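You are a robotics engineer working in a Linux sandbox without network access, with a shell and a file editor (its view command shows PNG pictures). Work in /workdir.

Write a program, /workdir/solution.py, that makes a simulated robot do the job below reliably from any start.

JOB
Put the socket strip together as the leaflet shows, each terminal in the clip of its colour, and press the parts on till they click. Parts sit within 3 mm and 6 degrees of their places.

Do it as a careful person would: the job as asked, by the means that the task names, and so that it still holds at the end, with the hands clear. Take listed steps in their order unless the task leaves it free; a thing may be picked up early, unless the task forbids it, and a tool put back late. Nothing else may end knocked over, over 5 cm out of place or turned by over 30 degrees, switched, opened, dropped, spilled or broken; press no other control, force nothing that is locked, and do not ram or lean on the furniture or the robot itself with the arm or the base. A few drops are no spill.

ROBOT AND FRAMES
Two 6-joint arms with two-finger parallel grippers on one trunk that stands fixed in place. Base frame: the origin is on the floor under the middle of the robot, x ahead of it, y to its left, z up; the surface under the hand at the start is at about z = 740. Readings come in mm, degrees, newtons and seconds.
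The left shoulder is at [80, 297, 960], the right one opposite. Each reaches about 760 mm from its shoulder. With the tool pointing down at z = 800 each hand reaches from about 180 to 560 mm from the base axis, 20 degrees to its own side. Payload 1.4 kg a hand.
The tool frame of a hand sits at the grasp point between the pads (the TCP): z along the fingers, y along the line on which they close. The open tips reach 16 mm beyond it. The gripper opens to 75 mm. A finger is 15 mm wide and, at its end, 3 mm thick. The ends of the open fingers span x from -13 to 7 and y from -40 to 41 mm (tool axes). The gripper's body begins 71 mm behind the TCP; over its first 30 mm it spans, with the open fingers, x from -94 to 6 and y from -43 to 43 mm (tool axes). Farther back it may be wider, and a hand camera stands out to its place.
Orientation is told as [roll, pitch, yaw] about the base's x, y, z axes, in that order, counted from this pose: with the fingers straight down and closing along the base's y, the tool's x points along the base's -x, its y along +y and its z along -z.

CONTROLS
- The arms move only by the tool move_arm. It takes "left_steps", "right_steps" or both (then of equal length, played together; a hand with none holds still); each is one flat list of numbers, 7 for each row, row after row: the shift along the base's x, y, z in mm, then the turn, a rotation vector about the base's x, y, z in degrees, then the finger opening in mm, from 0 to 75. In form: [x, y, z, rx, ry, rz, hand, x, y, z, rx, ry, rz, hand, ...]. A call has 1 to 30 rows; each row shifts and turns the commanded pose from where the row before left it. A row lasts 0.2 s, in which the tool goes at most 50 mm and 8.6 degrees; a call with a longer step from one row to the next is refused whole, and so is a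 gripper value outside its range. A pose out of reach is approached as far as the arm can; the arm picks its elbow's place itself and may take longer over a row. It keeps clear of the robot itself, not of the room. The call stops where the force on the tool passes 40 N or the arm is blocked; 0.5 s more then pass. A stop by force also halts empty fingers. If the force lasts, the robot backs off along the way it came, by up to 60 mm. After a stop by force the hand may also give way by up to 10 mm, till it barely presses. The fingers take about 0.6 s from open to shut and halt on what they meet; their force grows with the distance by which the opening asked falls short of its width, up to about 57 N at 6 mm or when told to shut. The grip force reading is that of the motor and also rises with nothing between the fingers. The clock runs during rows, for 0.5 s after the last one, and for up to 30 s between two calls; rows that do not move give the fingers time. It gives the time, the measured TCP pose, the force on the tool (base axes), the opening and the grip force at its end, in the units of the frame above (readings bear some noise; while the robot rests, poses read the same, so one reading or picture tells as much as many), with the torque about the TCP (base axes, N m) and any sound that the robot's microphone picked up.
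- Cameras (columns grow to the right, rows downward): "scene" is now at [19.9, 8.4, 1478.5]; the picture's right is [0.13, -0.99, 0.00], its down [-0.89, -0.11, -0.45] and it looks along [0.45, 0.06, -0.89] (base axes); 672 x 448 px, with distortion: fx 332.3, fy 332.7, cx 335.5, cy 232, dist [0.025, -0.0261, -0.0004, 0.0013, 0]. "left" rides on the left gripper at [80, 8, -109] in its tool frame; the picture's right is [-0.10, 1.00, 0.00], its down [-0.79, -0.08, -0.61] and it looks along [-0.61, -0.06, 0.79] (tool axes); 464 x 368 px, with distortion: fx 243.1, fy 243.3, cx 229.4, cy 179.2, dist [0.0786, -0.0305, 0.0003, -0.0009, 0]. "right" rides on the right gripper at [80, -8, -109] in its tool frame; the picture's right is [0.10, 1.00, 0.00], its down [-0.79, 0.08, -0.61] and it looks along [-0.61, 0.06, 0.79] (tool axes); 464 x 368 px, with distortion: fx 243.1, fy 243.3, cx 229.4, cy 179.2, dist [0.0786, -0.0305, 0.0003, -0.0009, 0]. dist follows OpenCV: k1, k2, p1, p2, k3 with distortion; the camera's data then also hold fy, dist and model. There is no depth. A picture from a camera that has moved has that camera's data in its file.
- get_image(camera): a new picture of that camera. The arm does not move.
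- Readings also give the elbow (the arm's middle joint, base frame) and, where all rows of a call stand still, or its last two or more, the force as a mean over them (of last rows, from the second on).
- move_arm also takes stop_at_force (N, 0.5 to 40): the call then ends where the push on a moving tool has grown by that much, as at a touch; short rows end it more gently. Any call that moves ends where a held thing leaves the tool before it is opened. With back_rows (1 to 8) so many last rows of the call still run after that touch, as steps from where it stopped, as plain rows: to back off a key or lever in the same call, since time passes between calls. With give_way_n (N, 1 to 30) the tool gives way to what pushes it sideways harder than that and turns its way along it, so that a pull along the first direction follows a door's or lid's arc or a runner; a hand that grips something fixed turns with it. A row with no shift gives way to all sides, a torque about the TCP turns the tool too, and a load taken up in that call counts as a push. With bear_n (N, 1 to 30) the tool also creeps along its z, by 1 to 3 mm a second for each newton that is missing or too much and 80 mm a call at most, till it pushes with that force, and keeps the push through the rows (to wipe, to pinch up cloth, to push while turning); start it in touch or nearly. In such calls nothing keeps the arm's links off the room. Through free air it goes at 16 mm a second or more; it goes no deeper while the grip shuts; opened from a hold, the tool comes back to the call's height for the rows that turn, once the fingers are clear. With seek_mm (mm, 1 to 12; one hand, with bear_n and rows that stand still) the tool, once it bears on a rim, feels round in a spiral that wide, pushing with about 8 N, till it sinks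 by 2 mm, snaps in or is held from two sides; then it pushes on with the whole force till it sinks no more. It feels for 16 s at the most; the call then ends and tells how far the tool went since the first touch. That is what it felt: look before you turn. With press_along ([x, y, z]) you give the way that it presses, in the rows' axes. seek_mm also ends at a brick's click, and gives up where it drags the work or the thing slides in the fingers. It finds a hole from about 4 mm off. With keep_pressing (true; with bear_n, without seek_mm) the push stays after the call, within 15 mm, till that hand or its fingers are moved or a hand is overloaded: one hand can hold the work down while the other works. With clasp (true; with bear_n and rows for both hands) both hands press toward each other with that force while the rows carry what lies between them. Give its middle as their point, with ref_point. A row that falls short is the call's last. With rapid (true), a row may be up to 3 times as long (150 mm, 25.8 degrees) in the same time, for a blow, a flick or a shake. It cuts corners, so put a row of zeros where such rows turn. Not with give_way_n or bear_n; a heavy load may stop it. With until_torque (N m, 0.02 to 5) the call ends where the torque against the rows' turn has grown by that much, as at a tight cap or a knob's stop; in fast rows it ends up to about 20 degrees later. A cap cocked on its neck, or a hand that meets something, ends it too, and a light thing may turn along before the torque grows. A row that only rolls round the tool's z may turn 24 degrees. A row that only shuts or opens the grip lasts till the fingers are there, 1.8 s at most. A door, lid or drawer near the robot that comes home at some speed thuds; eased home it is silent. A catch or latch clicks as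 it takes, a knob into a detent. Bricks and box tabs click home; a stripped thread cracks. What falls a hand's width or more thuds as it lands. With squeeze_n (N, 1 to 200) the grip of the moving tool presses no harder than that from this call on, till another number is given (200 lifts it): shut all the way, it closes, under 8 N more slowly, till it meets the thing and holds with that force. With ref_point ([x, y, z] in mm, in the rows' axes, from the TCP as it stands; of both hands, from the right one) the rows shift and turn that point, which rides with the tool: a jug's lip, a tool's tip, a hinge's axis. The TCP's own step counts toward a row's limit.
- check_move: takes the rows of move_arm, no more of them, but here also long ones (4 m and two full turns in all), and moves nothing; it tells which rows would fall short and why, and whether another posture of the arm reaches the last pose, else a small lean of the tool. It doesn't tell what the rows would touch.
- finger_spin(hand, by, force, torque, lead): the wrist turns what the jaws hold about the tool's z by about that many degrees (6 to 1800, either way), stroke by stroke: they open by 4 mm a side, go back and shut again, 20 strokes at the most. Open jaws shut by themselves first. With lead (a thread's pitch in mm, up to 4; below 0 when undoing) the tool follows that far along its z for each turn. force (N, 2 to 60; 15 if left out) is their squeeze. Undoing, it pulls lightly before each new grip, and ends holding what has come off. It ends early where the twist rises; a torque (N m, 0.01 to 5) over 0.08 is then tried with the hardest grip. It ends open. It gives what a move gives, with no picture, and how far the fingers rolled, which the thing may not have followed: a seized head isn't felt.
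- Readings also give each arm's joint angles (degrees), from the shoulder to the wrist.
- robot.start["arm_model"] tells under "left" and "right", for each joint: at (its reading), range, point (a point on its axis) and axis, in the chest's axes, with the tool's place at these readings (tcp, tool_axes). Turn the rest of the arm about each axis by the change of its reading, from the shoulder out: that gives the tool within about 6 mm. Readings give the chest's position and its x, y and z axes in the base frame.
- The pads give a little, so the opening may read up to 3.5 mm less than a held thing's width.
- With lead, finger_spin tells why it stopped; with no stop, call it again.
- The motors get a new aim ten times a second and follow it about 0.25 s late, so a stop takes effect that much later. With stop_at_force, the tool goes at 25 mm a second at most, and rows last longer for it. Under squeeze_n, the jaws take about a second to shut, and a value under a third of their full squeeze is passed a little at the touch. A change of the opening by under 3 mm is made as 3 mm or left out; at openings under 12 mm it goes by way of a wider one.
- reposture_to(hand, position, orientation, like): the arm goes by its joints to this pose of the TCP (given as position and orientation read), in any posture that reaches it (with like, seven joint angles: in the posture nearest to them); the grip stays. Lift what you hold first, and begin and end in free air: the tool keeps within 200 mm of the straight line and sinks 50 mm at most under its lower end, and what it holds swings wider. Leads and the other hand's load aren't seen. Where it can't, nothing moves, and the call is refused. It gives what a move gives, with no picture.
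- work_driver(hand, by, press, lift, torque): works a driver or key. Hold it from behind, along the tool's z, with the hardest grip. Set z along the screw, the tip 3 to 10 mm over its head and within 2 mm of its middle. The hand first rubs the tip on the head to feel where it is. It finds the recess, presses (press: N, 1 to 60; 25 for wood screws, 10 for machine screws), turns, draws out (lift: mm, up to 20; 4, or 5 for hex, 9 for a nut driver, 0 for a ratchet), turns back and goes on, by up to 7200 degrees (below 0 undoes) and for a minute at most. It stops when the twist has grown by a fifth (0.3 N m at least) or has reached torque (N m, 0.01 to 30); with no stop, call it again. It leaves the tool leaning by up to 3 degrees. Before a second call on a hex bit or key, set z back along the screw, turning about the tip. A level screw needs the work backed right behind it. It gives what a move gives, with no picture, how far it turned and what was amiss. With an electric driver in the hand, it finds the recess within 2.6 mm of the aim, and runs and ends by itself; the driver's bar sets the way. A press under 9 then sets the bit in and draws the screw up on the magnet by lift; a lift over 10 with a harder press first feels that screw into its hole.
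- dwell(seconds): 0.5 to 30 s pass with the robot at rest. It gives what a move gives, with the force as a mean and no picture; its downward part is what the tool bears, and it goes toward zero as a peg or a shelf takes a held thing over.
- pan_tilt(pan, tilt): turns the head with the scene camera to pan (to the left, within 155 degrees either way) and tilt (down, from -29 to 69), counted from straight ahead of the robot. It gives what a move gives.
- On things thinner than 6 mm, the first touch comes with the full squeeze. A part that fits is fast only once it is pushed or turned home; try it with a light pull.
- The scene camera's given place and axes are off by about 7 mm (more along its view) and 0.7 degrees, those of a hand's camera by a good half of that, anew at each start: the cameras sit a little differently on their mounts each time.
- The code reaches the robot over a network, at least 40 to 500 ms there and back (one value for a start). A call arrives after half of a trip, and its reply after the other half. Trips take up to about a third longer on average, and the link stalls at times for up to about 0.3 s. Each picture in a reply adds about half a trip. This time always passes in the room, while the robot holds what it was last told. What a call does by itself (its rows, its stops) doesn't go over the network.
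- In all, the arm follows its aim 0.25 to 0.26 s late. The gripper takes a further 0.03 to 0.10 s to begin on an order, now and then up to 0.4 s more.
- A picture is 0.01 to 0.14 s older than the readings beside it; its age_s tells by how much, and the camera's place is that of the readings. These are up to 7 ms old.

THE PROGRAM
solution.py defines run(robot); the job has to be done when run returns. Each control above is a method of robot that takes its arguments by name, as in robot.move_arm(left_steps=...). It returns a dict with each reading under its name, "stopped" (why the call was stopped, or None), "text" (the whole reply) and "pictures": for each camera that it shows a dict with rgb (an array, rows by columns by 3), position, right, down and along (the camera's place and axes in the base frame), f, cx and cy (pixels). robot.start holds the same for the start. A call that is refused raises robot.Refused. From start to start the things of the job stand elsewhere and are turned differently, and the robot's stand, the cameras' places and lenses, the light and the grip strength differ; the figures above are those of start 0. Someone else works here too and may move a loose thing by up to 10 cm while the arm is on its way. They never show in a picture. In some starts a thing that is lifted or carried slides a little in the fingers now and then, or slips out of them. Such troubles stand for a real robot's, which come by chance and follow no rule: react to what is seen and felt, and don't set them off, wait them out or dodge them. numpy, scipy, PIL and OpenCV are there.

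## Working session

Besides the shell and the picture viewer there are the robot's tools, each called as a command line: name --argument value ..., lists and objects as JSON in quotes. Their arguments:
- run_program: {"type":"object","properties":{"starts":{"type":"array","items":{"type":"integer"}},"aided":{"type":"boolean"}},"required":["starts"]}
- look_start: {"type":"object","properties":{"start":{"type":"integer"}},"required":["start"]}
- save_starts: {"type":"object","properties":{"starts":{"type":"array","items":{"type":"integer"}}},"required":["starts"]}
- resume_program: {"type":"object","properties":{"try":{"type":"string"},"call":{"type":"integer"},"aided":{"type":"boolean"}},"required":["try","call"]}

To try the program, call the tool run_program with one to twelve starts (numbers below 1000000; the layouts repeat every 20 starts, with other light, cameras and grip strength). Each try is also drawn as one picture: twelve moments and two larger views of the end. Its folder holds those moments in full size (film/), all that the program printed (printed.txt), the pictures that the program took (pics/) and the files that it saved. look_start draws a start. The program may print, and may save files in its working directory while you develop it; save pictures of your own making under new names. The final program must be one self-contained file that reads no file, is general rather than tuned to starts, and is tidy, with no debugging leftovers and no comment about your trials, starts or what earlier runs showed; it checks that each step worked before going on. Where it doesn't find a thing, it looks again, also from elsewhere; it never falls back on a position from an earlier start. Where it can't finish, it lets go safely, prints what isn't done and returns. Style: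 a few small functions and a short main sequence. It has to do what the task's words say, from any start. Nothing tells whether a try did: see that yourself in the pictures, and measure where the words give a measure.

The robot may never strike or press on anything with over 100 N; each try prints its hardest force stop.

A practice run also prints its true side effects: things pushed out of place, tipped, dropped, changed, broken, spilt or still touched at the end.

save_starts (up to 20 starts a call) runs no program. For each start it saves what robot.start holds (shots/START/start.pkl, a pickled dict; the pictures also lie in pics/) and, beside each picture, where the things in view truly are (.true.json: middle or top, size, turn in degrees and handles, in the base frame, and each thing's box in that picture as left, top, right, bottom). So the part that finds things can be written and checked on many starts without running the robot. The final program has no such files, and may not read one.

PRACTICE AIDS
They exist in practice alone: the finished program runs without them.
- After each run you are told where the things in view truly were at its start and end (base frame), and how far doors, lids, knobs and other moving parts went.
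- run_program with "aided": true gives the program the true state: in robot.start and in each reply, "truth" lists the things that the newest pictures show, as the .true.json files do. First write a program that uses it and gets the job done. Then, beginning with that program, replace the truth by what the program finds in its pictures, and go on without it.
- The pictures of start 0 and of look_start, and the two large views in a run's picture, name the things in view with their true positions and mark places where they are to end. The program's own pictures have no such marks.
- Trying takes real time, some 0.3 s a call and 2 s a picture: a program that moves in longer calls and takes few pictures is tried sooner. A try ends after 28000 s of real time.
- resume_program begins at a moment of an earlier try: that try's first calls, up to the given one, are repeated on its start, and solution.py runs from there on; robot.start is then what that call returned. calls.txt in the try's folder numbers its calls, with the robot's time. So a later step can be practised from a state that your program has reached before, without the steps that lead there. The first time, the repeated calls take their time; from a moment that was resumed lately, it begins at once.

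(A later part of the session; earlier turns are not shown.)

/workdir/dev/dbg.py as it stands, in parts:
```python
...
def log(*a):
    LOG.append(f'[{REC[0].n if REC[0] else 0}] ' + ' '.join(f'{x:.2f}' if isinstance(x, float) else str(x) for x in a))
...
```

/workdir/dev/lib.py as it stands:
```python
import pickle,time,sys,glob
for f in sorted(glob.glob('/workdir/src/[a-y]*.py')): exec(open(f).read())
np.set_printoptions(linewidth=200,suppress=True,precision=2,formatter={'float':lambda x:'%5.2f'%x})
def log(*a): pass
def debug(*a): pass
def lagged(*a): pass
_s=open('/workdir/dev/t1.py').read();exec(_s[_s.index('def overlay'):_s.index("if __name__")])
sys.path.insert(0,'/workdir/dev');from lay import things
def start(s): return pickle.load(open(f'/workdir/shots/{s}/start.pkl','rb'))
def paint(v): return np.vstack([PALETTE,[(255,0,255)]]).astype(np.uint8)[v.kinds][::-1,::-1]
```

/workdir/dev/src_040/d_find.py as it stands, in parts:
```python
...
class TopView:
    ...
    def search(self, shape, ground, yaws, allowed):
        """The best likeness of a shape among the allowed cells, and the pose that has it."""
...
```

```bash
cd /workdir && cat src/d_find.py src/e_arm.py src/f_look.py
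```

```text
# ---------------------------------------------------------------- finding things by their looks

CELL = 2.5


def grid(middle, half):
    """Points on the table round a middle."""
    x, y = (m + CELL * np.arange(-(h // CELL), h // CELL + 1) for m, h in zip(middle, half))
    return np.stack(np.meshgrid(x, y, [TABLE_TOP], indexing='ij'), -1)[:, :, 0]


def grown(mask, x, y=None):
    """The cells within so many mm of a mask."""
    size = 2 * int(x / CELL) + 1, 2 * int((y or x) / CELL) + 1
    return cv2.dilate(mask.astype(np.uint8), np.ones(size, np.uint8)) > 0


def hull(mask):
    cells = mask.astype(np.uint8)
    return cv2.fillConvexPoly(cells, cv2.convexHull(cv2.findNonZero(cells)), 1) > 0


def span(mask):
    cells = mask.astype(np.uint8)
    return cv2.rectangle(cells, cv2.boundingRect(cells), 1, cv2.FILLED) > 0


def correlate(image, kernel):
    return fftconvolve(image, kernel[::-1, ::-1].astype(np.float32), 'same', (0, 1))


def tones(rgb):
    """Colours on a scale on which brightness counts less than hue."""
    logs = np.log(np.maximum(rgb, 0) + 25, dtype=np.float32)
    return logs - 0.8 * logs.mean(-1, keepdims=True)


class TopView:
    """A picture laid out flat on the table."""

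    def __init__(self, picture, camera, middle, half):
        self.eye, self.points = camera[:3, 3], grid(middle, half)
        seen = apply(inv(camera), self.points)
        pixels = picture.project(seen)
        self.shown = picture.shows(pixels.reshape(-1, 2)).reshape(pixels.shape[:2]) & (seen[..., 2] > 0)
        self.rgb = sample(picture.rgb, pixels)
        self.blur = 0.3 + (self.eye[2] - TABLE_TOP) / picture.data['f'] / CELL

    def render(self, shape, place, ground):
        """The cells round a shape at a place, their colours, and which of them are close to it."""
        corners = apply(place, shape.points) - self.eye
        corners = self.eye[:2] + corners[:, :2] * (TABLE_TOP - self.eye[2]) / corners[:, 2:]
        points = grid((corners.min(0) + corners.max(0)) / 2, np.ptp(corners, axis=0) / 2 + 10)
        _, colour, face = cast(points.reshape(-1, 3) - self.eye, [shape], [flat(*-self.eye) @ place], ground)
        colour, face = colour.reshape(points.shape), face.reshape(points.shape[:2])
        shadow = cv2.GaussianBlur((face < 3) * 1.0, (0, 0), 8 / CELL)
        colour *= np.choose(face, (0.5, 0.5, 1, 1 - 0.7 * shadow))[..., None]
        grey = colour.mean(2, keepdims=True).repeat(3, 2)
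        hue = cv2.GaussianBlur(colour - grey, (0, 0), 1.6 * self.blur)
        return points, cv2.GaussianBlur(grey, (0, 0), self.blur) + hue, hull(grown(face < 3, 10))

    def search(self, shape, ground, yaws, allowed):
        """The best likeness of a shape among the allowed cells, and the pose that has it."""
        if not allowed.any():
            return 0, None
        window = np.ix_(*(grown(allowed, shape.size.max() / 2 + 20).any(axis) for axis in (1, 0)))
        image = tones(np.where(self.shown[..., None], self.rgb, np.median(self.rgb[allowed], 0))[window])
        image, cells, allowed = image - image.mean((0, 1)), self.points[window], allowed[window]
        power = (image ** 2).sum(2, keepdims=True)
        shrink, best = 1 - shape.size[2] / (self.eye[2] - TABLE_TOP), (0, None)
        for yaw in yaws:
            place = flat(*cells[allowed].mean(0)[:2], TRAY_FLOOR if ground == TRAY else TABLE_TOP, yaw)
            points, rgb, close = self.render(shape, place, ground)
            template, weight = tones(rgb) - tones(rgb)[close].mean(0), close[..., None] / close.sum()
            shared = correlate(image, template * weight).sum(2)
            seen = correlate(power, weight)[..., 0] - (correlate(image, weight) ** 2).sum(2)
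            likeness = allowed * 2 * shared / (seen + template[close].var(0).sum())
            if likeness.max() > best[0]:
                shift = cells.reshape(-1, 3)[likeness.argmax()] - points.mean((0, 1))
                best = likeness.max(), flat(*shift * shrink) @ place
        return best

    def trays(self):
        """The cells of the two green trays; the grey table shows the colour of the light."""
        rgb = cv2.GaussianBlur(self.rgb, (0, 0), 1) + 10
        red, green, blue = np.moveaxis(rgb / np.median(rgb[self.shown], 0), -1, 0)
        count, patches = cv2.connectedComponents(((green > 1.2 * red) & (green > blue) & self.shown).astype(np.uint8))
        return sorted((hull(patches == patch) for patch in range(1, count)), key=np.sum)[-2:]

    def under(self, thing, margin):
        return (abs(apply(inv(thing.pose), self.points)[..., :2]) < thing.shape.size[:2] / 2 + margin).all(2)


def fallen(picture, thing):
    """The pose of a frame that lies askew near where it was dropped."""
    def fit(place):
        x, _, found, expected = fit_shapes(picture, [thing.shape], lambda x: [inv(picture.pose) @ place @ pose(x)],
                                           np.diag([14, 14, 5, 3, 4, 6]) ** 2, EITHER)
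        return found[0] / (expected[0] + 3), place @ pose(x)

    thing.pose = flat(*thing.pose[:2, 3], TRAY_FLOOR + 12, yaw_of(thing.pose))
    return max(map(fit, thing.guesses(25, 25, 5, 0, 5, 14)), key=lambda find: find[0])[1]


# ---------------------------------------------------------------- the arms

JOINTS = [0, 1, 3, 4, 5, 6]
STIFFNESS = np.radians([80, 80, 80, 10, 10, 10])          # N m per degree
FRICTION = np.array([0.22, 1.35, 0.7, 0.6, 0.63, 0.56])   # how far a joint trails its aim
BACKLASH = np.array([0.19, 0, 0, 0.05, 0.1, 0.05])        # how far a link trails its motor
STILL = np.array([0.04, 0.05, 0.04, 0.08, 0.08, 0.15])    # smaller turns are not worth making
BENT = 34                                                 # with a straighter elbow the readings are too far off
CHEST = 200                                               # a hand's camera stays ahead of this x
WIDE, TRAVEL = 75, 845                                    # the widest opening; a height clear of all parts


class Arm:
    """An arm that is aimed in true poses: it allows for friction, backlash and its readings' errors."""

    def __init__(self, robot, side):
        self.robot, self.side, self.reply = robot, side, robot.start
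        model, chest = robot.start['arm_model'][side], np.array(robot.start['chest position'])
        self.axes = unit(np.array(model['axis'])[JOINTS])
        self.pivots = np.array(model['point'])[JOINTS] + chest
        self.zero, self.limits = np.array(model['at'])[JOINTS], np.array(model['range'])[JOINTS]
        self.limits[2, 0] = BENT
        self.tool = self.pose_read()
        self.mount = inv(self.tool) @ Picture(robot.start['pictures'][side]).pose
        self.motors = self.links = self.aim = self.seen_at = self.zero
        self.origin, self.bias, self.bias_cov = np.eye(4), np.zeros(6), np.diag([1, 2.5, 2.5, 3, 2, 2.0]) ** 2
        self.friction, self.way = FRICTION, np.zeros(6)
        self.opening, self.held, self.in_hand = WIDE, None, None
        self.calibrated = self.parked = self.clicked = False

    def pose_read(self):
        return pose_from_angles(self.reply[self.side + '_position'], self.reply[self.side + '_orientation'])

    def width(self):
        return self.reply[self.side + '_gripper_width']

    def force(self):
        return norm(self.reply[self.side + '_wrist_force'])

    def forward(self, joints):
        """The tool's pose, and its shift and turn per degree of each joint."""
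        T, axes, pivots = np.eye(4), [], []
        for axis, pivot, angle in zip(self.axes, self.pivots, joints - self.zero):
            axes.append(T[:3, :3] @ axis)
            pivots.append(apply(T, pivot))
            turn = pose([0, 0, 0, *(axis * angle)])
            turn[:3, 3] = pivot - apply(turn, pivot)
            T = T @ turn
        T = T @ self.tool
        return T, np.hstack([np.radians(np.cross(axes, T[:3, 3] - pivots)), axes]).T

    def pose(self, correction=0):
        return self.origin @ self.forward(self.links + self.bias + correction)[0]

    def heading(self, place):
        return np.degrees(np.arctan2(*(place[:2] - self.pivots[0, :2])[::-1]))

    def solve(self, goal, margin=2):
        """The joint angles that come nearest to a true pose, and whether they reach it."""
        goal = inv(self.origin) @ goal
        outward = self.heading(goal[:3, 3])
        joints = np.array([outward, 30, 70, 75, 90, wrap(angles_of(goal)[2] - outward)])
        joints[[0, 5]] *= np.sign(self.axes[[0, 5], 2])
        low, high = self.limits.T + [[margin], [-margin]]
        for _ in range(14):
            T, slopes = self.forward(joints + self.bias)
            error = step(T, goal)
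            move = np.linalg.solve(slopes, error)
            move = np.linalg.lstsq(slopes * np.where(move > 0, joints < high, joints > low), error, rcond=None)[0]
            if norm(move) < 0.002:
                break
            joints = np.clip(joints + move / max(1, abs(move).max() / 25), low, high)
        return joints, norm(error) < 0.1

    def trail(self, joints):
        """How far each joint trails its aim; the shoulder's friction grows with the reach."""
        reach = np.degrees(abs(self.forward(joints)[1][2, 1]))
        return self.friction * [1, 0.25 + reach / 580, 1, 1, 1, 1]

    def send(self, aims, rest=2):
        """Leads the commanded joint angles through the aims and takes the new readings."""
        rows, poses = [], [self.forward(aim)[0] for aim in [self.aim] + aims]
        for row in map(step, poses, poses[1:]):
            count = int(max(norm(row[:3]) / 49, norm(row[3:]) / 8.5)) + 1
            rows += [row / count] * count
        rows += [np.zeros(6)] * rest
        self.aim, self.parked, width = aims[-1] if aims else self.aim, False, self.width()
        for first in range(0, len(rows), 30):
            numbers = [float(number) for row in rows[first:first + 30] for number in (*row, self.opening)]
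            self.reply = self.robot.move_arm(**{self.side + '_steps': numbers})
            sound = str(self.reply.get('heard'))
            self.clicked = sound.rfind('snap') > sound.rfind('pop') or self.clicked and 'pop' not in sound
            log('!!', self.reply.get('heard'), self.reply['stopped']) if self.reply.get('heard') or self.reply['stopped'] else 0
            if self.reply['stopped']:
                break
        coarse = np.array(self.reply[self.side + '_joint angles'])[JOINTS]
        T, slopes = self.forward(coarse)
        self.motors = coarse + np.clip(np.linalg.solve(slopes, step(T, self.pose_read())), -0.3, 0.3)
        self.links = np.clip(self.links, self.motors - BACKLASH, self.motors + BACKLASH)
        adrift = abs(self.aim - self.motors)[1:3].max() > 4 and self.force() < 8
        if adrift or self.reply['stopped'] or 'out of reach' in self.reply['text']:
            log('!! resync', self.aim - self.motors)
            self.aim = self.motors    # the robot has given up its aim
        if self.held and self.width() < width - 3:
            thing, self.held = self.held, None
            thing.pose, thing.askew = at_height(self.pose() @ self.in_hand, thing.pose[2, 3]), thing.kind.bar > 0
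            raise Mishap('it slipped out of the fingers')

    def follow(self, poses, touch=False):
        """Moves the tool through true poses, first taking up each joint's friction where it turns round."""
        links, way, aims = self.links, self.way, [self.aim]
        for target, _ in map(self.solve, poses):
            moves = abs(target - links) > STILL
            way = np.where(moves, np.sign(target - links), way)
            lead = way * (self.trail(target) + BACKLASH)
            if len(aims) == 1 and (way != self.way).any():
                aims.append(np.where(moves, links + lead, aims[-1]))
            aims.append(np.where(moves, target + lead, aims[-1]))
            links = np.where(moves, target, links)
        self.way = way
        self.send(aims[1:])
        lagged(self, aims, self.friction, touch, links)
        if not touch:
            if self.reply['stopped']:
                raise Mishap('the arm was stopped on its way')
            error = (self.aim - self.motors - way * self.trail(links)) * (aims[-1] != aims[0])
            self.aim = self.aim - error + 0.7 * np.clip(error, -1, 1)
            self.friction = np.clip(self.friction + 0.06 * error * way, 0.6 * FRICTION, 1.4 * FRICTION)

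    def go(self, goal, pace=35, touch=False):
        """Moves straight to the goal, at so many mm a row; the wrist turns the way that its range allows."""
        ends = np.array([np.r_[T[:3, 3], angles_of(T)] for T in (self.pose(), goal)])
        for end in ends:
            end[5] = self.heading(end) + wrap(end[5] - self.heading(end))
        way = ends[1] - ends[0]
        count = int(max(norm(way[:3]) / pace, norm(way[3:]) / 7.5)) + 1
        self.follow([pose_from_angles(at[:3], at[3:]) for at in np.linspace(*ends, count + 1)[1:]], touch)

    def travel(self, goal):
        """Rises, crosses over at the goal's height and arrives there."""
        if goal[2, 3] > self.pose()[2, 3] + 5:
            self.go(at_height(self.pose(), min(goal[2, 3], TRAVEL)), 15)
        self.go(goal)

    def park(self):
        """Leaves the bench to the other arm and to the scene camera."""
        if not self.parked:
            self.travel(hand_pose(flat(240, 470 * np.sign(self.pivots[0, 1]), 950), 0))
            self.parked = True

    def bear(self, force):
        """Bears straight down on what the tool touches, with about so many newtons."""
        lead = -force * np.degrees(self.forward(self.links + self.bias)[1][2]) / 1000 / STIFFNESS
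        self.way = np.sign(lead) * (abs(lead) > 1)
        self.send(list(np.linspace(self.aim, self.motors + lead + self.way * self.trail(self.links), 4)[1:]))

    def press(self, limit):
        """Bears down harder and harder till something clicks or the limit is reached, and then lets up."""
        for force in range(10, limit + 1, 5):
            if not self.clicked:
                self.bear(force)
                log('BEAR', force, self.reply[self.side + '_wrist_force'], self.clicked)
        self.send([])
        self.bear(0)

    def grip(self, opening):
        self.opening = min(opening, WIDE)
        self.send([], rest=5)

    def picture(self):
        return Picture(self.robot.get_image(camera=self.side)['pictures'][self.side])


# ---------------------------------------------------------------- looking with a hand's camera

def hand_picture(arm):
    picture = arm.picture()
    mask_gripper(picture, arm.mount, arm.width())
    return picture


def compare(arm, picture, thing, place, shift, turn, slide=0.2, seated=None):
    """Fits the arm's errors, a thing near a place and the held part to a picture.

    Shift, turn and slide say how unsure the last two are. The scores tell how well the thing fits,
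    and how well the held part does, or else a part that is seated on the thing.
    """
    lift = shift if thing.askew else 0.001
    shapes, spread = [thing.shape], [shift, shift, lift, lift / 2, lift / 2, turn]
    if arm.held or seated:
        shapes.append((arm.held or seated).shape)
        spread += [slide, 0.3, slide, 0.3, slide, 0.3]

    def poses_at(x):
        seen = inv(arm.pose(x[:6]) @ arm.mount) @ place @ pose(x[6:12])
        if arm.held:
            return [seen, inv(arm.mount) @ pose(x[12:]) @ arm.in_hand]
        return [seen, seen @ seated.pose @ pose(x[12:])] if seated else [seen]

    cov = np.diag([0] * 6 + spread) ** 2.0
    cov[:6, :6] = arm.bias_cov + np.diag(0.08 + 0.01 * abs(arm.links - arm.seen_at)) ** 2
    x, cov, found, expected = fit_shapes(picture, shapes, poses_at, cov, thing.ground())
    expected *= 0.75 if thing.askew else 1    # some of it may be hidden
    debug(picture, shapes, poses_at(x), thing.ground(), thing.kind.name, x, found / (expected + 3), expected)
    return x, cov, found / (expected + 3)


def look(arm, thing, shift, turn, slide=0.2, picture=None, seated=None):
    """Corrects the poses of the arm, of a thing and of the held part from a picture, and gives the scores."""
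    picture = picture or hand_picture(arm)
    x, cov, scores = compare(arm, picture, thing, thing.pose, shift, turn, slide, seated)
    moved = [((10, 4, slide), 0.1)] * int(scores[0] < 0.7)
    slid = [((shift, turn, 4), 0.25)] * int(bool(arm.held) and slide > 0.3 and scores[1] < 0.45)
    for doubts, margin in moved + slid:
        wider = compare(arm, picture, thing, thing.pose, *doubts, seated)
        if wider[2].sum() > scores.sum() + margin:
            log('WIDER', doubts, scores, wider[2])
            x, cov, scores = wider
    if scores[0] > FITS:
        arm.bias, arm.bias_cov, arm.seen_at = arm.bias + x[:6], cov[:6, :6], arm.links
        thing.pose = thing.pose @ pose(x[6:12])
    if arm.held and scores[1] > FITS:
        arm.in_hand = pose(x[12:]) @ arm.in_hand
    return scores


def watch(arm, thing, *doubts, picture=None):
    """Looks at a thing, and makes sure that it is still there."""
    if look(arm, thing, *doubts, picture=picture)[0] <= FITS:
        raise Mishap(f'the {thing.kind.name} is not where it was')


def locate(arm, picture, thing):
    """Searches round a thing's supposed place, takes the pose that fits best, and gives its score."""
    guesses = thing.guesses(8, 8, 12, 3, 4, 2) if thing.askew else []
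    if thing.shape.size[0] < 100:
        view = TopView(picture, arm.pose() @ arm.mount, thing.pose[:2, 3], np.full(2, thing.shape.size.max() / 2 + 70))
        turns = np.arange(-40, 50, 10) if thing.kind is SOCKET else np.arange(-90, 90, 10)
        guesses = [view.search(thing.shape, thing.ground(), yaw_of(thing.pose) + some, view.under(thing, 25))[1]
                   for some in turns.reshape(-1, 3)]
    fits = [(compare(arm, picture, thing, at, 5, 5), at) for at in [thing.pose] + guesses if at is not None]
    (x, _, scores), at = max(fits, key=lambda fit: fit[0][2][0])
    thing.pose = at @ pose(x[6:12])
    return scores[0]


def sight(arm, thing):
    """Finds a part below the hand, where its place is known only roughly."""
    def brightness(marks, place):
        return sample(picture.rgb, picture.project(apply(inv(arm.pose() @ arm.mount) @ place, marks))).mean((1, 2))

    picture, kind, yaw = hand_picture(arm), thing.kind, yaw_of(thing.pose)
    score = locate(arm, picture, thing)
    if kind in (GROMMET, TOPPLED) and score < 0.75:
        other = Thing(GROMMET if kind is TOPPLED else TOPPLED, thing.pose)
        if locate(arm, picture, other) > max(score + 0.1, 0.6):
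            thing.become(other.kind, other.pose)
    watch(arm, thing, 5, 5, picture=picture)
    if thing.kind is SOCKET:
        thing.pose = min((thing.pose, thing.pose @ flat(yaw=90)), key=lambda place: brightness(PIN_HOLES, place).sum())
    if thing.kind is TOPPLED and (inv(thing.pose) @ arm.pose() @ arm.mount)[0, 3] < -100:
        lower, upper, *middle = brightness(GROOVE, thing.pose)
        log('groove', min(middle) / np.sqrt(lower * upper))
        thing.pose = thing.pose @ flat(yaw=180 * (min(middle) < 0.75 * np.sqrt(lower * upper)))
    if thing.kind is not kind or abs(wrap(yaw_of(thing.pose) - yaw)) > 45:
        raise Turned(f'the {thing.kind.name} lies at another angle')


def calibrate(arm, things):
    """Learns the errors of the arm's readings and of its camera's place from views of the long things."""
    offsets, arm.origin, arm.opening = [], np.eye(4), WIDE
    for thing in things:
        copy, seen = Thing(thing.kind, thing.pose), False
        copy.shape = thing.shape
        for crosswise in (True, False):
            views = [at_height(copy.pose @ grasp, TRAVEL + 20) for grasp, _ in grasps(thing.kind, crosswise)]
            view = next((view for view in views if stretch(arm, view) < np.inf), None)
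            if view is None:
                continue
            arm.travel(view)
            picture = arm.picture()
            mount, score = fit_mount(picture, arm.mount, arm.width())
            log('mount', score, mount[:3, 3])
            arm.mount = mount if score > FITS else arm.mount
            mask_gripper(picture, arm.mount, arm.width())
            seen |= look(arm, copy, *((3, 1) if seen else (12, 4)), picture=picture)[0] > FITS
        offsets += [thing.pose[:2, 3] - copy.pose[:2, 3]] * int(seen)
    if not offsets:
        raise Mishap(f'the {arm.side} hand sees nothing that it knows')
    arm.origin, arm.calibrated = flat(*np.mean(offsets, 0)), True
    log('calibrated', arm.side, arm.bias, offsets)
```

```bash
cd /workdir && grep -nE "===|MISHAP|served" runs/040_start131/log.txt | head -60; cat dev/gt.py dev/fv.py
```

```text
15:[4] served 26 46
16:[4] === move housing left 4.80 [534.75 161.53] [420. 140.] [   0.  -15. -102.]
32:[24] === fit brown terminal left 3.00 [  0. -15. -75.] [  0. -15. -90.]
68:[56] === fit green terminal left 3.00 [  0. -15. -75.] [ -0.   -15.   -91.29]
135:[116] === fit blue terminal left 3.00 [  0. -15. -75.] [ -0.   -15.   -90.67]
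169:[147] === fit grommet left 3.00 [ -0. -15.  15.] [ -0.   -15.     0.28]
203:[176] === fit grommet left 3.00 [ -0. -15.  15.] [ -0.   -15.    -0.68]
281:[249] served 41 41
282:[249] === move carrier left 8.00 [620.75 468.06] [487.5 432.5] [  0. -35.  12.]
289:[262] === fit carrier left 3.00 [  0. -15. -90.] [ -0.   -15.   -87.99]
296:[271] MISHAP carrier the grasp missed
305:[275] === fit carrier left 6.00 [  0. -15.  90.] [  0. -15. -90.]
312:[283] MISHAP carrier the grasp missed
321:[287] === fit carrier left 3.00 [  0. -15.  90.] [  0. -15.  90.]
328:[295] MISHAP carrier the grasp missed
337:[299] === fit carrier left 3.00 [  0. -15.  90.] [  0. -15.  90.]
344:[307] MISHAP carrier the grasp missed
353:[311] === fit carrier left 3.00 [  0. -15.  90.] [  0. -15.  90.]
360:[319] MISHAP carrier the grasp missed
369:[323] === fit carrier left 3.00 [  0. -15.  90.] [  0. -15.  90.]
376:[331] MISHAP carrier the grasp missed
385:[335] === fit carrier left 3.00 [  0. -15.  84.] [  0. -15.  90.]
394:[345] MISHAP carrier the grasp missed
403:[349] === fit carrier left 3.00 [  0. -15.  84.] [  0. -15.  90.]
410:[357] MISHAP carrier the grasp missed
419:[361] === fit carrier left 3.65 [  0. -15.  90.] [  0. -15.  90.]
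428:[371] MISHAP carrier the grasp missed
437:[375] === fit carrier left 3.82 [  0. -15.  90.] [  0. -15.  90.]
444:[383] MISHAP carrier the grasp missed
# gt.py run name from to : hand and true poses of things
import pickle,sys
c=pickle.load(open(f'/workdir/runs/{sys.argv[1]}/calls.pkl','rb'));last=None;side=sys.argv[5] if len(sys.argv)>5 else 'left'
for n,name,kw,o in c:
    if int(sys.argv[3])<=n<=int(sys.argv[4]):
        t=[(x['centre'],x['yaw'],x['tilt']) for x in o.get('truth',[]) if sys.argv[2] in x['name']]
        if name!='get_image': print(n,o['time'],o.get(side+'_position'),o.get(side+'_orientation'),o.get(side+'_gripper_width'),len(kw.get(side+'_steps',[]))//7,o.get('heard') or '',o['stopped'] or '',t if t!=last else '')
        else: print(n,'pic',t if t!=last else '')
        last=t
# fv.py run scale idx... : found (green) / missed (red) edge points at the stored poses
import sys
a=sys.argv[1:];exec(open('/workdir/dev/lib.py').read())
F=pickle.load(open(glob.glob(f'/workdir/runs/{a[0]}*')[0]+'/fits.pkl','rb'));sc=float(a[1]);ims=[]
for k in a[2:]:
    k,_,only=k.partition(':')
    n,name,d,mask,boxes,poses,g=F[int(k)];p=Picture(d);p.mask=mask;S=[Shape(b) for b in boxes]
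    idx,nr,ch,w=shape_edges(p,S,poses,g);uv=p.project(np.vstack([apply(T,s.points) for s,T in zip(S,poses)]))[idx]
    off,cl=find_edges(p,uv,nr,ch,1.5);im=cv2.resize(np.ascontiguousarray(d['rgb']),None,fx=sc,fy=sc,interpolation=cv2.INTER_CUBIC)
    im=np.clip(im*(110/np.median(im))**0.7,0,255).astype(np.uint8)
    for (u,v),c,o,q in zip(uv,ch,off,cl):
        if c.any(): cv2.circle(im,(int(round((u+.5)*sc-.5)),int(round((v+.5)*sc-.5))),1,(255,0,0) if q<=.2 else (255,255,0) if abs(o)>.8 else (0,255,0),-1)
    if only: uv=uv[idx>=len(S[0].points)]
    lo=np.maximum((uv.min(0)-12)*sc,0).astype(int);hi=((uv.max(0)+12)*sc).astype(int);ims.append(im[lo[1]:hi[1],lo[0]:hi[0]][::-1,::-1]);print(k,'grain',p.grain)
tile(ims,'/workdir/pics/m0.png',1500)
```

```bash
cd /workdir && sed -n 278,315p runs/040_start131/log.txt; python dev/gt.py 040_start131 carrier 250 284
```

```text
[249]    fit 117 housing [ 0.    0.03  0.15 -0.16  0.04  0.02  0.84  1.27  0.   -0.    0.   -0.13  0.07 -0.08 -0.17  0.03  0.11 -0.04] score [0.78 0.92] [394.  52.]
[249] SEATED 0.92
[249] checkpoint 5
[249] served 41 41
[249] === move carrier left 8.00 [620.75 468.06] [487.5 432.5] [  0. -35.  12.]
[251]    fit 118 carrier [-0.34 -0.16 -0.29  0.19 -0.11  0.34  3.09 -9.58 -0.    0.    0.    2.57] score [0.78] [327.]
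[251]    fit 119 carrier [-0.21 -0.26 -0.14  0.21 -0.11  0.35  1.29 -0.68 -0.    0.    0.   -0.12] score [0.79] [327.]
[253]    fit 120 carrier [ 0.21  0.03 -0.16  0.4   0.   -0.09 -0.48 -1.87 -0.    0.   -0.   -0.11] score [0.75] [372.]
[255]    fit 121 carrier [-0.01 -0.03 -0.05  0.24 -0.05  0.04  0.01 -0.29 -0.    0.    0.   -0.04] score [0.73] [325.]
[255] grasp err [-0.08  0.58 -0.24  0.02 -0.16 -0.06]
[256] closed 8.70 10
[262] === fit carrier left 3.00 [  0. -15. -90.] [ -0.   -15.   -87.99]
[265]    fit 122 carrier [-0.02  0.17  0.23  0.36 -0.13  0.05 -1.05  7.23  0.   -0.    0.   -0.25] score [0.92] [223.]
[265]    fit 123 carrier [-0.02  0.2   0.17  0.11 -0.17 -0.15 -0.26  1.99  0.   -0.    0.   -0.2 ] score [0.92] [223.]
[267]    fit 124 carrier [ 0.06 -0.04  0.04 -0.04  0.03 -0.06 -0.99  0.22 -0.   -0.   -0.    0.08] score [0.89] [275.]
[269]    fit 125 carrier [ 0.11 -0.   -0.05  0.    0.05  0.09 -0.82 -0.53 -0.    0.   -0.    0.01] score [0.81] [289.]
[269] grasp err [-1.27  1.25 -0.82  0.31 -0.13  0.06]
[270] closed 0.00 59.0
[271] MISHAP carrier the grasp missed
[275] survey housing 0.78 [433.18 146.39 740.  ] -90.00
[275] survey cover 0.76 [623.89 -95.35 744.  ] -90.00
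[275] survey rocker 0.99 [463.98 -66.5  744.  ] -90.00
[275] survey rocker 0.97 [ 463.99 -147.76  744.  ] -90.00
[275] survey switch 0.94 [ 545.86 -104.01  744.  ] -90.00
[275] survey socket 0.72 [ 547.21 -184.72  744.  ] -90.00
[275] survey socket 0.65 [544.85 -23.96 744.  ] -90.00
[275] survey carrier 0.63 [483.83 438.64 744.  ] -90.00
[275] === fit carrier left 6.00 [  0. -15.  90.] [  0. -15. -90.]
[277]    fit 126 carrier [-0.07  0.04 -0.   -0.12  0.19  0.85 11.65 -1.53  0.   -0.    0.    2.6 ] score [0.8] [235.]
[277]    fit 127 carrier [-0.    0.01  0.03 -0.09  0.12  0.82  0.87 -0.12  0.   -0.   -0.   -0.08] score [0.8] [235.]
[279]    fit 128 carrier [-0.01  0.01  0.03 -0.09 -0.01  0.34  0.18  0.11  0.   -0.    0.    0.35] score [0.76] [266.]
[281]    fit 129 carrier [-0.   -0.02  0.06 -0.09 -0.06  0.17 -0.07  0.11  0.   -0.    0.    0.2 ] score [0.71] [284.]
[281] grasp err [-0.98  0.62 -0.96 -0.07  0.35  0.01]
[282] closed 0.00 59.0
[283] MISHAP carrier the grasp missed
[287] survey housing 0.78 [433.17 146.36 740.  ] -90.00
[287] survey cover 0.76 [623.89 -95.35 744.  ] -90.00
[287] survey rocker 0.99 [463.98 -66.5  744.  ] -90.00
250 445.8 [611.2, 446.7, 853.1] [-0.3, -35.8, 10.2] 33.9 16   [([611.0, 456.0, 751.0], -76.0, 0)]
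251 pic 
252 448.6 [605.4, 431.6, 798.4] [-0.1, -35.9, 11.6] 24.9 8   
253 pic 
254 450.9 [603.7, 436.2, 775.7] [0.5, -36.3, 11.6] 24.9 6   
255 pic 
256 453.1 [603.5, 436.3, 775.3] [0.6, -36.3, 11.6] 8.7 5   [([610.0, 458.0, 751.0], -76.0, 0)]
257 455.1 [601.2, 435.3, 829.0] [0.5, -35.8, 11.6] 8.7 7   [([607.0, 458.0, 802.0], -76.0, 1)]
258 457.2 [472.0, 401.8, 830.8] [0.2, -36.2, -2.9] 8.7 7   [([484.0, 424.0, 805.0], -91.0, 1)]
259 459.3 [473.3, 405.6, 783.2] [1.3, -36.0, -3.2] 8.7 7   [([486.0, 427.0, 759.0], -91.0, 0)]
260 461.3 [477.1, 405.0, 775.4] [1.0, -37.0, -3.4] 8.7 7   [([491.0, 427.0, 751.0], -91.0, 1)]
261 463.0 [477.1, 404.6, 773.4] [0.8, -37.1, -3.4] 14.8 5   [([491.0, 427.0, 751.0], -91.0, 0)]
262 465.0 [479.4, 404.6, 800.3] [1.0, -37.6, -3.5] 14.8 7   
263 467.3 [481.9, 405.5, 852.7] [1.4, -38.3, -3.7] 74.8 6   
264 471.2 [485.4, 430.5, 849.9] [2.3, -16.7, -92.6] 74.8 16   
265 pic 
266 474.0 [495.6, 436.7, 801.0] [2.9, -16.1, -92.7] 74.8 8   
267 pic 
268 476.4 [495.2, 438.2, 777.0] [3.0, -16.1, -92.8] 74.8 7   
269 pic 
270 479.1 [494.7, 438.4, 775.4] [2.9, -15.9, -92.9] 0.0 5   
271 481.1 [496.3, 438.8, 775.3] [3.4, -15.7, -93.1] 67.2 5   [([481.0, 428.0, 751.0], -90.0, 0)]
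272 483.5 [491.2, 436.7, 848.9] [2.3, -16.1, -92.9] 67.5 9   [([479.0, 428.0, 751.0], -89.0, 0)]
273 487.4 [233.7, 469.4, 953.6] [0.0, -2.5, -2.0] 67.5 16   
274 488.6 [233.6, 469.3, 953.6] [0.0, -2.5, -2.0] 67.5 0   
275 pic 
276 502.1 [474.4, 431.5, 848.7] [-1.0, -14.1, 87.8] 75.0 16   
277 pic 
278 504.9 [477.1, 420.4, 799.6] [-1.1, -13.9, 89.9] 75.0 8   
279 pic 
280 507.1 [475.6, 423.2, 777.3] [-1.4, -14.0, 90.3] 75.0 6   
281 pic 
282 509.5 [474.6, 422.9, 775.4] [-1.1, -13.9, 90.4] 0.0 5   
283 511.5 [476.7, 423.3, 775.9] [-1.6, -14.0, 90.6] 66.6 5   [([472.0, 428.0, 751.0], -88.0, 1)]
284 514.0 [473.8, 421.8, 850.5] [-0.9, -13.8, 90.4] 66.6 9   [([471.0, 428.0, 751.0], -89.0, 0)]
```

```bash
cd /workdir && python dev/fv.py 040_start131 1.6 122 125 129 && sed -n 1,32p runs/040_start131/log.txt | cut -c1-170
```

```text
122 grain 2.8333328
125 grain 2.6666653
129 grain 2.6666844
[0] checkpoint 0
[4] survey housing 0.73 [534.75 161.53 740.  ] -102.00
[4] survey cover 0.76 [623.89 -95.35 744.  ] -90.00
[4] survey rocker 0.99 [463.98 -66.5  744.  ] -90.00
[4] survey rocker 0.97 [ 463.99 -147.76  744.  ] -90.00
[4] survey switch 0.94 [ 545.86 -104.01  744.  ] -90.00
[4] survey socket 0.72 [ 547.2  -184.72  744.  ] -90.00
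[4] survey socket 0.67 [544.84 -23.96 744.  ] -90.00
[4] survey carrier 0.70 [620.75 468.06 744.  ] -78.00
[4] survey grommet 0.88 [525.54 396.07 744.  ] -75.00
[4] survey grommet 0.89 [503.71 483.39 744.  ] -75.00
[4] survey blue terminal 0.77 [445.76 425.47 744.  ] -75.00
[4] survey green terminal 0.80 [431.1  493.94 744.  ] -75.00
[4] survey brown terminal 0.89 [465.36 357.   744.  ] -75.00
[4] served 26 46
[4] === move housing left 4.80 [534.75 161.53] [420. 140.] [   0.  -15. -102.]
[6] mount 0.83 [  86.86    9.66 -116.97]
[6]    fit 0 carrier [ -0.08   0.6   -0.54   1.26   0.11   0.24   2.77 -16.18  -0.     0.     0.     0.43] score [0.85] [302.]
[9] mount 0.93 [  86.63   10.07 -116.51]
[9]    fit 1 housing [ 0.18  0.22 -0.7   0.22  1.63  2.15  4.84 -5.21 -0.   -0.   -0.    4.15] score [0.78] [508.]
[11] mount 0.59 [  90.92   12.33 -123.68]
[11]    fit 2 housing [ 0.43  1.31 -1.23  0.54  0.28  0.46 -1.27  0.46  0.   -0.   -0.   -0.57] score [0.76] [366.]
[11] calibrated left [ 0.53  2.12 -2.47  2.02  2.01  2.85] [array([15.25,  6.07]), array([5.47, 2.46])]
[13]    fit 3 housing [ 0.04 -0.21  0.86 -0.43 -0.11 -0.27 -2.16  3.7   0.   -0.   -0.    3.25] score [0.73] [403.]
[13]    fit 4 housing [-0.03 -0.    0.48 -0.28 -0.1  -0.23 -0.51  0.82  0.   -0.   -0.    0.11] score [0.74] [403.]
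[15]    fit 5 housing [ 0.04 -0.35  0.25 -0.28  0.11 -0.03 -0.04  0.09 -0.   -0.   -0.   -0.07] score [0.75] [442.]
[17]    fit 6 housing [ 0.03 -0.07 -0.06  0.06  0.08  0.03 -0.11 -0.07 -0.    0.   -0.    0.03] score [0.69] [456.]
[17]    fit 7 housing [ 0.02 -0.1  -0.01  0.04  0.08  0.02 -0.26 -0.15 -0.    0.   -0.    0.04] score [0.69] [456.]
[17] grasp err [-1.02  0.32 -1.08  0.16  0.24 -0.04]
[18] closed 58.20 59.0
[24] checkpoint 0
[24] === fit brown terminal left 3.00 [  0. -15. -75.] [  0. -15. -90.]
```

View /workdir/pics/m0.png

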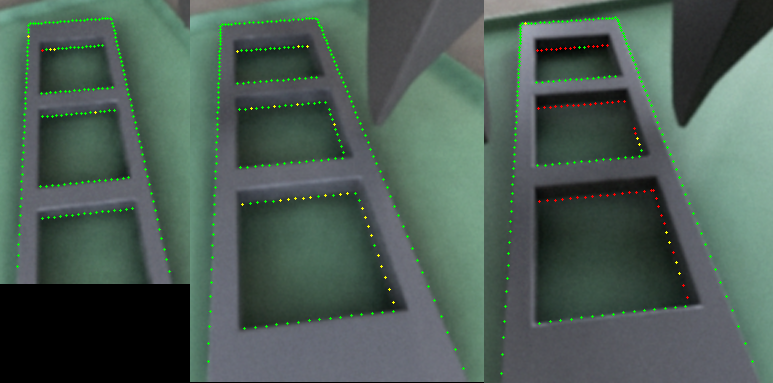

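```bash
cd /workdir && cat > dev/mt.py <<'EOF'
import glob,re,sys,numpy as np
rows=[]
for f in sorted(sum([glob.glob(f'/workdir/runs/{r}_*/log.txt') for r in sys.argv[1:]],[])):
    cur=[]
    for l in open(f):
        m=re.search(r'mount ([\d.]+) \[(.*)\]',l)
        if m: cur.append((float(m[1]),np.array(m[2].split(),float)))
        if 'calibrated' in l and cur:
            b=max(cur,key=lambda c:c[0]); last=[c for c in cur if c[0]>.48]
            d=[np.linalg.norm(c[1]-b[1]) for c in cur]
            rows+= [(c[0],x) for c,x in zip(cur,d) if c is not b]
            if max(d)>1.5 or b[0]<.8: print(f.split('/')[-2],l.split()[2],[(c[0],round(x,1)) for c,x in zip(cur,d)],b[1])
            cur=[]
r=np.array(rows)
for lo in (0,.48,.6,.7,.8,.9):
    s=r[(r[:,0]>=lo)&(r[:,0]<{0:.48,.48:.6}.get(lo,lo+.1001))]
    if len(s): print(lo,len(s),s[:,1].mean().round(2),s[:,1].max().round(2))
EOF
python dev/mt.py 030 031 035 039 040
```

```text
031_start37 left [(0.9, np.float64(0.3)), (0.38, np.float64(11.0)), (0.99, np.float64(0.0)), (0.84, np.float64(0.4))] [  80.7     7.09 -112.54]
035_start32 left [(0.98, np.float64(0.0)), (0.94, np.float64(0.1)), (0.97, np.float64(0.2)), (0.43, np.float64(10.7))] [  77.14    8.19 -108.8 ]
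035_start51 left [(0.9, np.float64(0.5)), (0.95, np.float64(0.0)), (0.56, np.float64(7.3))] [  84.53   10.67 -115.04]
040_start112 left [(0.96, np.float64(0.0)), (0.91, np.float64(0.3)), (0.9, np.float64(0.2)), (0.4, np.float64(10.5))] [  79.15   13.35 -106.47]
040_start131 left [(0.83, np.float64(0.7)), (0.93, np.float64(0.0)), (0.59, np.float64(8.7))] [  86.63   10.07 -116.51]
0 3 10.72 10.97
0.48 2 7.98 8.66
0.6 2 0.57 0.73
0.7 22 0.45 1.0
0.8 88 0.38 1.0
0.9 191 0.33 0.95
```

```bash
cd /workdir && grep -nE "===|MISHAP|served|mount|calibrated" runs/040_start111/log.txt | cut -c1-150; tail -32 runs/040_start111/log.txt | cut -c1-170
```

```text
15:[4] served 46 50
16:[4] === move housing left 3.64 [515.8  159.01] [397.5 132.5] [  0. -15. -96.]
17:[6] mount 0.94 [  79.05    5.29 -113.43]
19:[9] mount 0.95 [  78.99    5.2  -113.32]
21:[11] mount 0.84 [  78.86    5.08 -113.31]
23:[11] calibrated left [-0.24 -0.34  0.66  0.76  1.82  2.75] [array([-10.73,  -3.39]), array([-7.68, -1.37])]
31:[24] === fit brown terminal left 3.00 [  0. -15. -75.] [  0. -15. -90.]
65:[54] === fit green terminal left 3.00 [  0. -15. -75.] [ -0.   -15.   -90.81]
100:[85] === fit blue terminal left 3.00 [  0. -15. -75.] [ -0.   -15.   -90.26]
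132:[114] === fit grommet left 3.00 [ -0. -15.  15.] [ -0.   -15.     0.28]
173:[154] === fit grommet left 3.00 [ -0. -15.  15.] [ -0.   -15.    -2.18]
224:[205] served 45 43
225:[205] === move carrier left 8.00 [591.27 460.7 ] [465. 425.] [ -0. -35.  18.]
236:[222] === fit carrier left 3.00 [  0. -15. -90.] [ -0.   -15.   -90.09]
265:[253] served 44 42
266:[253] === move socket right 9.43 [530.28 -23.96] [495.   72.5] [  0. -35.  -0.]
267:[257] mount 0.80 [  80.79   -8.81 -112.67]
269:[259] mount 0.92 [  80.92   -8.65 -112.83]
271:[259] calibrated right [ 1.55 -0.35  1.23 -1.87  0.87 -5.45] [array([-4.8 ,  3.13]), array([-15.17,   2.84])]
281:[272] === fit socket left 4.73 [  0. -15. -90.] [ -0.  -15.  -91.2]
310:[303] === fit socket right 6.93 [  0. -25.  90.] [  0.  -25.   88.8]
342:[336] served 40 40
343:[336] === move switch right 10.26 [ 536.04 -104.02] [502.5  72.5] [  0. -35.  -0.]
359:[351] === fit switch left 5.18 [  0. -15. -90.] [ -0.   -15.   -88.62]
405:[399] === fit rocker left 7.58 [  0. -25. -90.] [ -0.   -25.   -89.65]
563:[568] served 40 40
564:[568] === move rocker right 4.61 [ 456.59 -150.22] [465.  -17.5] [  0. -15.  90.]
581:[587] === fit rocker left 6.24 [  0. -20. -90.] [  -0.    -20.   -104.01]
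615:[618] served 40 40
616:[618] === move cover right 9.15 [611.49 -92.9 ] [ 472.5 -100. ] [  0. -35.   6.]
631:[641] === move cover left 9.21 [ 472.5 -100. ] [555. 140.] [  0. -35.  -0.]
638:[656] === move cover left 6.09 [555. 140.] [465. 425.] [  0. -25.  -0.]
644:[663] MISHAP cover the cover is not where it was
647:[667] served 41 41
648:[667] === move cover left 6.60 [564.98 133.62] [465. 425.] [  0. -25.  -0.]
654:[673] MISHAP cover the cover is not where it was
657:[677] served 41 41
658:[677] === move cover left 6.59 [564.98 133.62] [465. 425.] [  0. -25.  -0.]
664:[683] MISHAP cover the cover is not where it was
667:[687] served 41 41
668:[687] === move cover left 6.73 [567.42 131.31] [465. 425.] [  0. -25.  -0.]
674:[693] MISHAP cover the cover is not where it was
677:[697] served 41 40
678:[697] === move cover left 6.39 [562.53 138.4 ] [457.5 432.5] [  0. -25.  -0.]
684:[703] MISHAP cover the cover is not where it was
687:[707] served 41 41
688:[707] === move cover left 6.56 [564.98 133.62] [465. 425.] [  0. -25.  -0.]
694:[713] MISHAP cover the cover is not where it was
697:[717] served 41 41
698:[717] === move cover left 6.55 [564.98 133.62] [465. 425.] [  0. -25.  -0.]
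704:[723] MISHAP cover the cover is not where it was
707:[727] served 41 41
708:[727] === move cover left 6.54 [564.98 133.62] [465. 425.] [  0. -25.  -0.]
714:[733] MISHAP cover the cover is not where it was
717:[737] served 41 41
718:[737] === move cover left 6.69 [567.42 131.31] [465. 425.] [  0. -25.  -0.]
724:[743] MISHAP cover the cover is not where it was
727:[747] served 41 40
728:[747] === move cover left 6.34 [562.53 138.4 ] [457.5 432.5] [  0. -25.  -0.]
734:[753] MISHAP cover the cover is not where it was
[723]    fit 295 cover [-0.    0.   -0.   -0.   -0.    0.    0.09 -0.33  0.    0.    0.   -0.08] score [0.41] [270.]
[723] MISHAP cover the cover is not where it was
[727] survey housing 0.88 [454.39 117.   740.  ] -102.00
[727] survey cover 0.77 [564.98 133.62 740.  ] -90.00
[727] served 41 41
[727] === move cover left 6.54 [564.98 133.62] [465. 425.] [  0. -25.  -0.]
[729]    fit 296 cover [ 0.04  0.04 -0.09 -0.01  0.02  0.   -6.01 -5.3   0.    0.   -0.    0.27] score [0.97] [310.]
[729]    fit 297 cover [ 0.01 -0.01 -0.02 -0.    0.02 -0.01 -0.45 -0.23 -0.   -0.   -0.    0.02] score [0.97] [310.]
[731]    fit 298 cover [-0.    0.1   0.03  0.01 -0.    0.   -0.11 -0.59  0.   -0.    0.    0.04] score [0.81] [313.]
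[733]    fit 299 cover [-0.01 -0.08 -0.05 -0.04 -0.    0.03  0.01 -0.19 -0.   -0.    0.   -0.17] score [0.46] [280.]
[733]    fit 300 cover [-0.   -0.09 -0.03 -0.05 -0.01  0.01  0.06 -0.34 -0.   -0.    0.   -0.2 ] score [0.46] [280.]
[733] MISHAP cover the cover is not where it was
[737] survey housing 0.89 [456.59 113.   740.  ] -102.00
[737] survey cover 0.78 [567.42 131.31 740.  ] -90.00
[737] served 41 41
[737] === move cover left 6.69 [567.42 131.31] [465. 425.] [  0. -25.  -0.]
[739]    fit 301 cover [ 0.06  0.01 -0.23 -0.01 -0.    0.01 -8.57 -7.09 -0.    0.   -0.    0.37] score [0.97] [307.]
[739]    fit 302 cover [ 0.01 -0.05 -0.14 -0.   -0.    0.   -0.65 -0.3  -0.    0.   -0.    0.04] score [0.97] [307.]
[741]    fit 303 cover [-0.04  0.05 -0.07  0.08 -0.01  0.02  0.17 -1.   -0.    0.    0.   -0.16] score [0.83] [313.]
[743]    fit 304 cover [ 0.    0.03 -0.02 -0.03  0.    0.02 -0.09 -0.14  0.   -0.    0.   -0.15] score [0.41] [278.]
[743]    fit 305 cover [-0.    0.01  0.   -0.02 -0.    0.   -0.16 -0.27  0.   -0.    0.   -0.17] score [0.42] [278.]
[743] MISHAP cover the cover is not where it was
[747] survey housing 0.88 [452.14 118.82 740.  ] -102.00
[747] survey cover 0.78 [562.53 138.4  740.  ] -90.00
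[747] served 41 40
[747] === move cover left 6.34 [562.53 138.4 ] [457.5 432.5] [  0. -25.  -0.]
[749]    fit 306 cover [ 0.01  0.01 -0.05  0.06  0.02 -0.01 -1.81 -2.54 -0.    0.   -0.    0.37] score [0.98] [322.]
[749]    fit 307 cover [ 0.   -0.01 -0.02  0.06  0.02 -0.01 -0.13 -0.13 -0.    0.   -0.    0.01] score [0.98] [322.]
[751]    fit 308 cover [ 0.02  0.05 -0.08  0.   -0.    0.01 -0.49 -0.75  0.    0.    0.   -0.05] score [0.85] [314.]
[753]    fit 309 cover [-0.01  0.01 -0.01 -0.03  0.01  0.    0.12 -0.08  0.   -0.   -0.   -0.05] score [0.39] [277.]
[753]    fit 310 cover [ 0.    0.   -0.   -0.03  0.01 -0.    0.25 -0.12  0.   -0.   -0.   -0.07] score [0.4] [277.]
[753] MISHAP cover the cover is not where it was
```

```bash
cd /workdir && python dev/fv.py 040_start111 1.3 298 299 && grep -E "LAND rocker|HOME|TOP|!!" runs/040_start111/log.txt | sed -n '/\[4[0-9][0-9]\]/,$p' | cut -c1-150 | head -50
```

```text
298 grain 2.3333435
299 grain 2.5000012
[418] LAND rocker ('00d1.5', 1, 1, 2.9) [ 0.27 -1.24  6.23  0.66 -0.27  1.62] [4.1, -0.8, 1.8]
[428] LAND rocker ('00d0.5', 1, 1, 2.6) [ 1.73 -0.1   6.78  0.41 -0.41  1.44] [4.4, -1.5, 1.3]
[438] LAND rocker ('01d1', 1, -1, 0.4) [ 0.78  1.28  6.42  0.44 -0.36  0.35] [-6.1, 2.0, 4.5]
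[448] LAND rocker ('00d2', 1, 1, 4.4) [ 0.47 -2.16  6.39  0.87 -0.2   2.6 ] [4.7, -0.2, 1.5]
[458] LAND rocker ('10d1.5', 1, 1, 2.8) [ 0.38 -1.01  6.03  0.15  0.03  1.29] [4.5, -1.2, 1.6]
[468] LAND rocker ('00d0.5', 1, 1, 3.6) [ 0.54 -1.93  6.33  0.46  0.11  2.22] [4.3, -1.4, 1.7]
[478] LAND rocker ('00d1', 1, 1, 2.5) [ 0.89 -1.82  6.39  0.12  0.14  1.38] [4.2, -1.2, 2.0]
[488] LAND rocker ('01d2', 1, -1, 0.5) [ 2.92  1.57  6.73  0.72 -0.05 -0.35] [-5.3, 0.0, 3.9]
[498] LAND rocker ('00d1.5', 1, 1, 1.4) [ 0.19 -0.56  5.6   0.37  0.24  0.61] [5.4, -0.9, 1.3]
[508] LAND rocker ('10d0.5', 1, 1, 0.7) [ 0.38 -0.67  5.67 -0.2   0.18  0.3 ] [5.0, -0.7, -0.5]
[518] LAND rocker ('00d1', 1, 1, 3.0) [ 0.7  -1.08  6.29  0.46  0.22  1.88] [4.5, -1.9, 1.2]
[528] LAND rocker ('00d2', 1, 1, 1.8) [ 3.06  0.93  6.8   0.98 -0.1   0.32] [5.7, -2.2, 2.3]
[538] LAND rocker ('01d1.5', 1, -1, 0.8) [ 0.56  0.8   5.89  0.38  0.25 -0.12] [-7.4, 1.0, 2.9]
[548] LAND rocker ('00d0.5', 1, 1, 2.1) [ 0.94 -0.64  6.37  0.18  0.29  0.74] [5.2, -1.1, 0.6]
[558] LAND rocker ('10d1', 1, 1, 2.7) [-0.15 -0.32  1.78  0.26  0.65  0.62] [6.2, -0.6, 0.3]
[561] !! snap None
[564] HOME [-0.44 -0.08  0.56  0.61  0.47  0.68]
[608] LAND rocker ('00d1.5', -1, 1, 0.4) [-0.29  0.53  1.85  0.18 -0.47  0.47] [3.4, -1.3, -0.5]
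[611] !! snap None
[614] HOME [ 0.33  0.27  1.21  0.18 -0.64  0.43]
```

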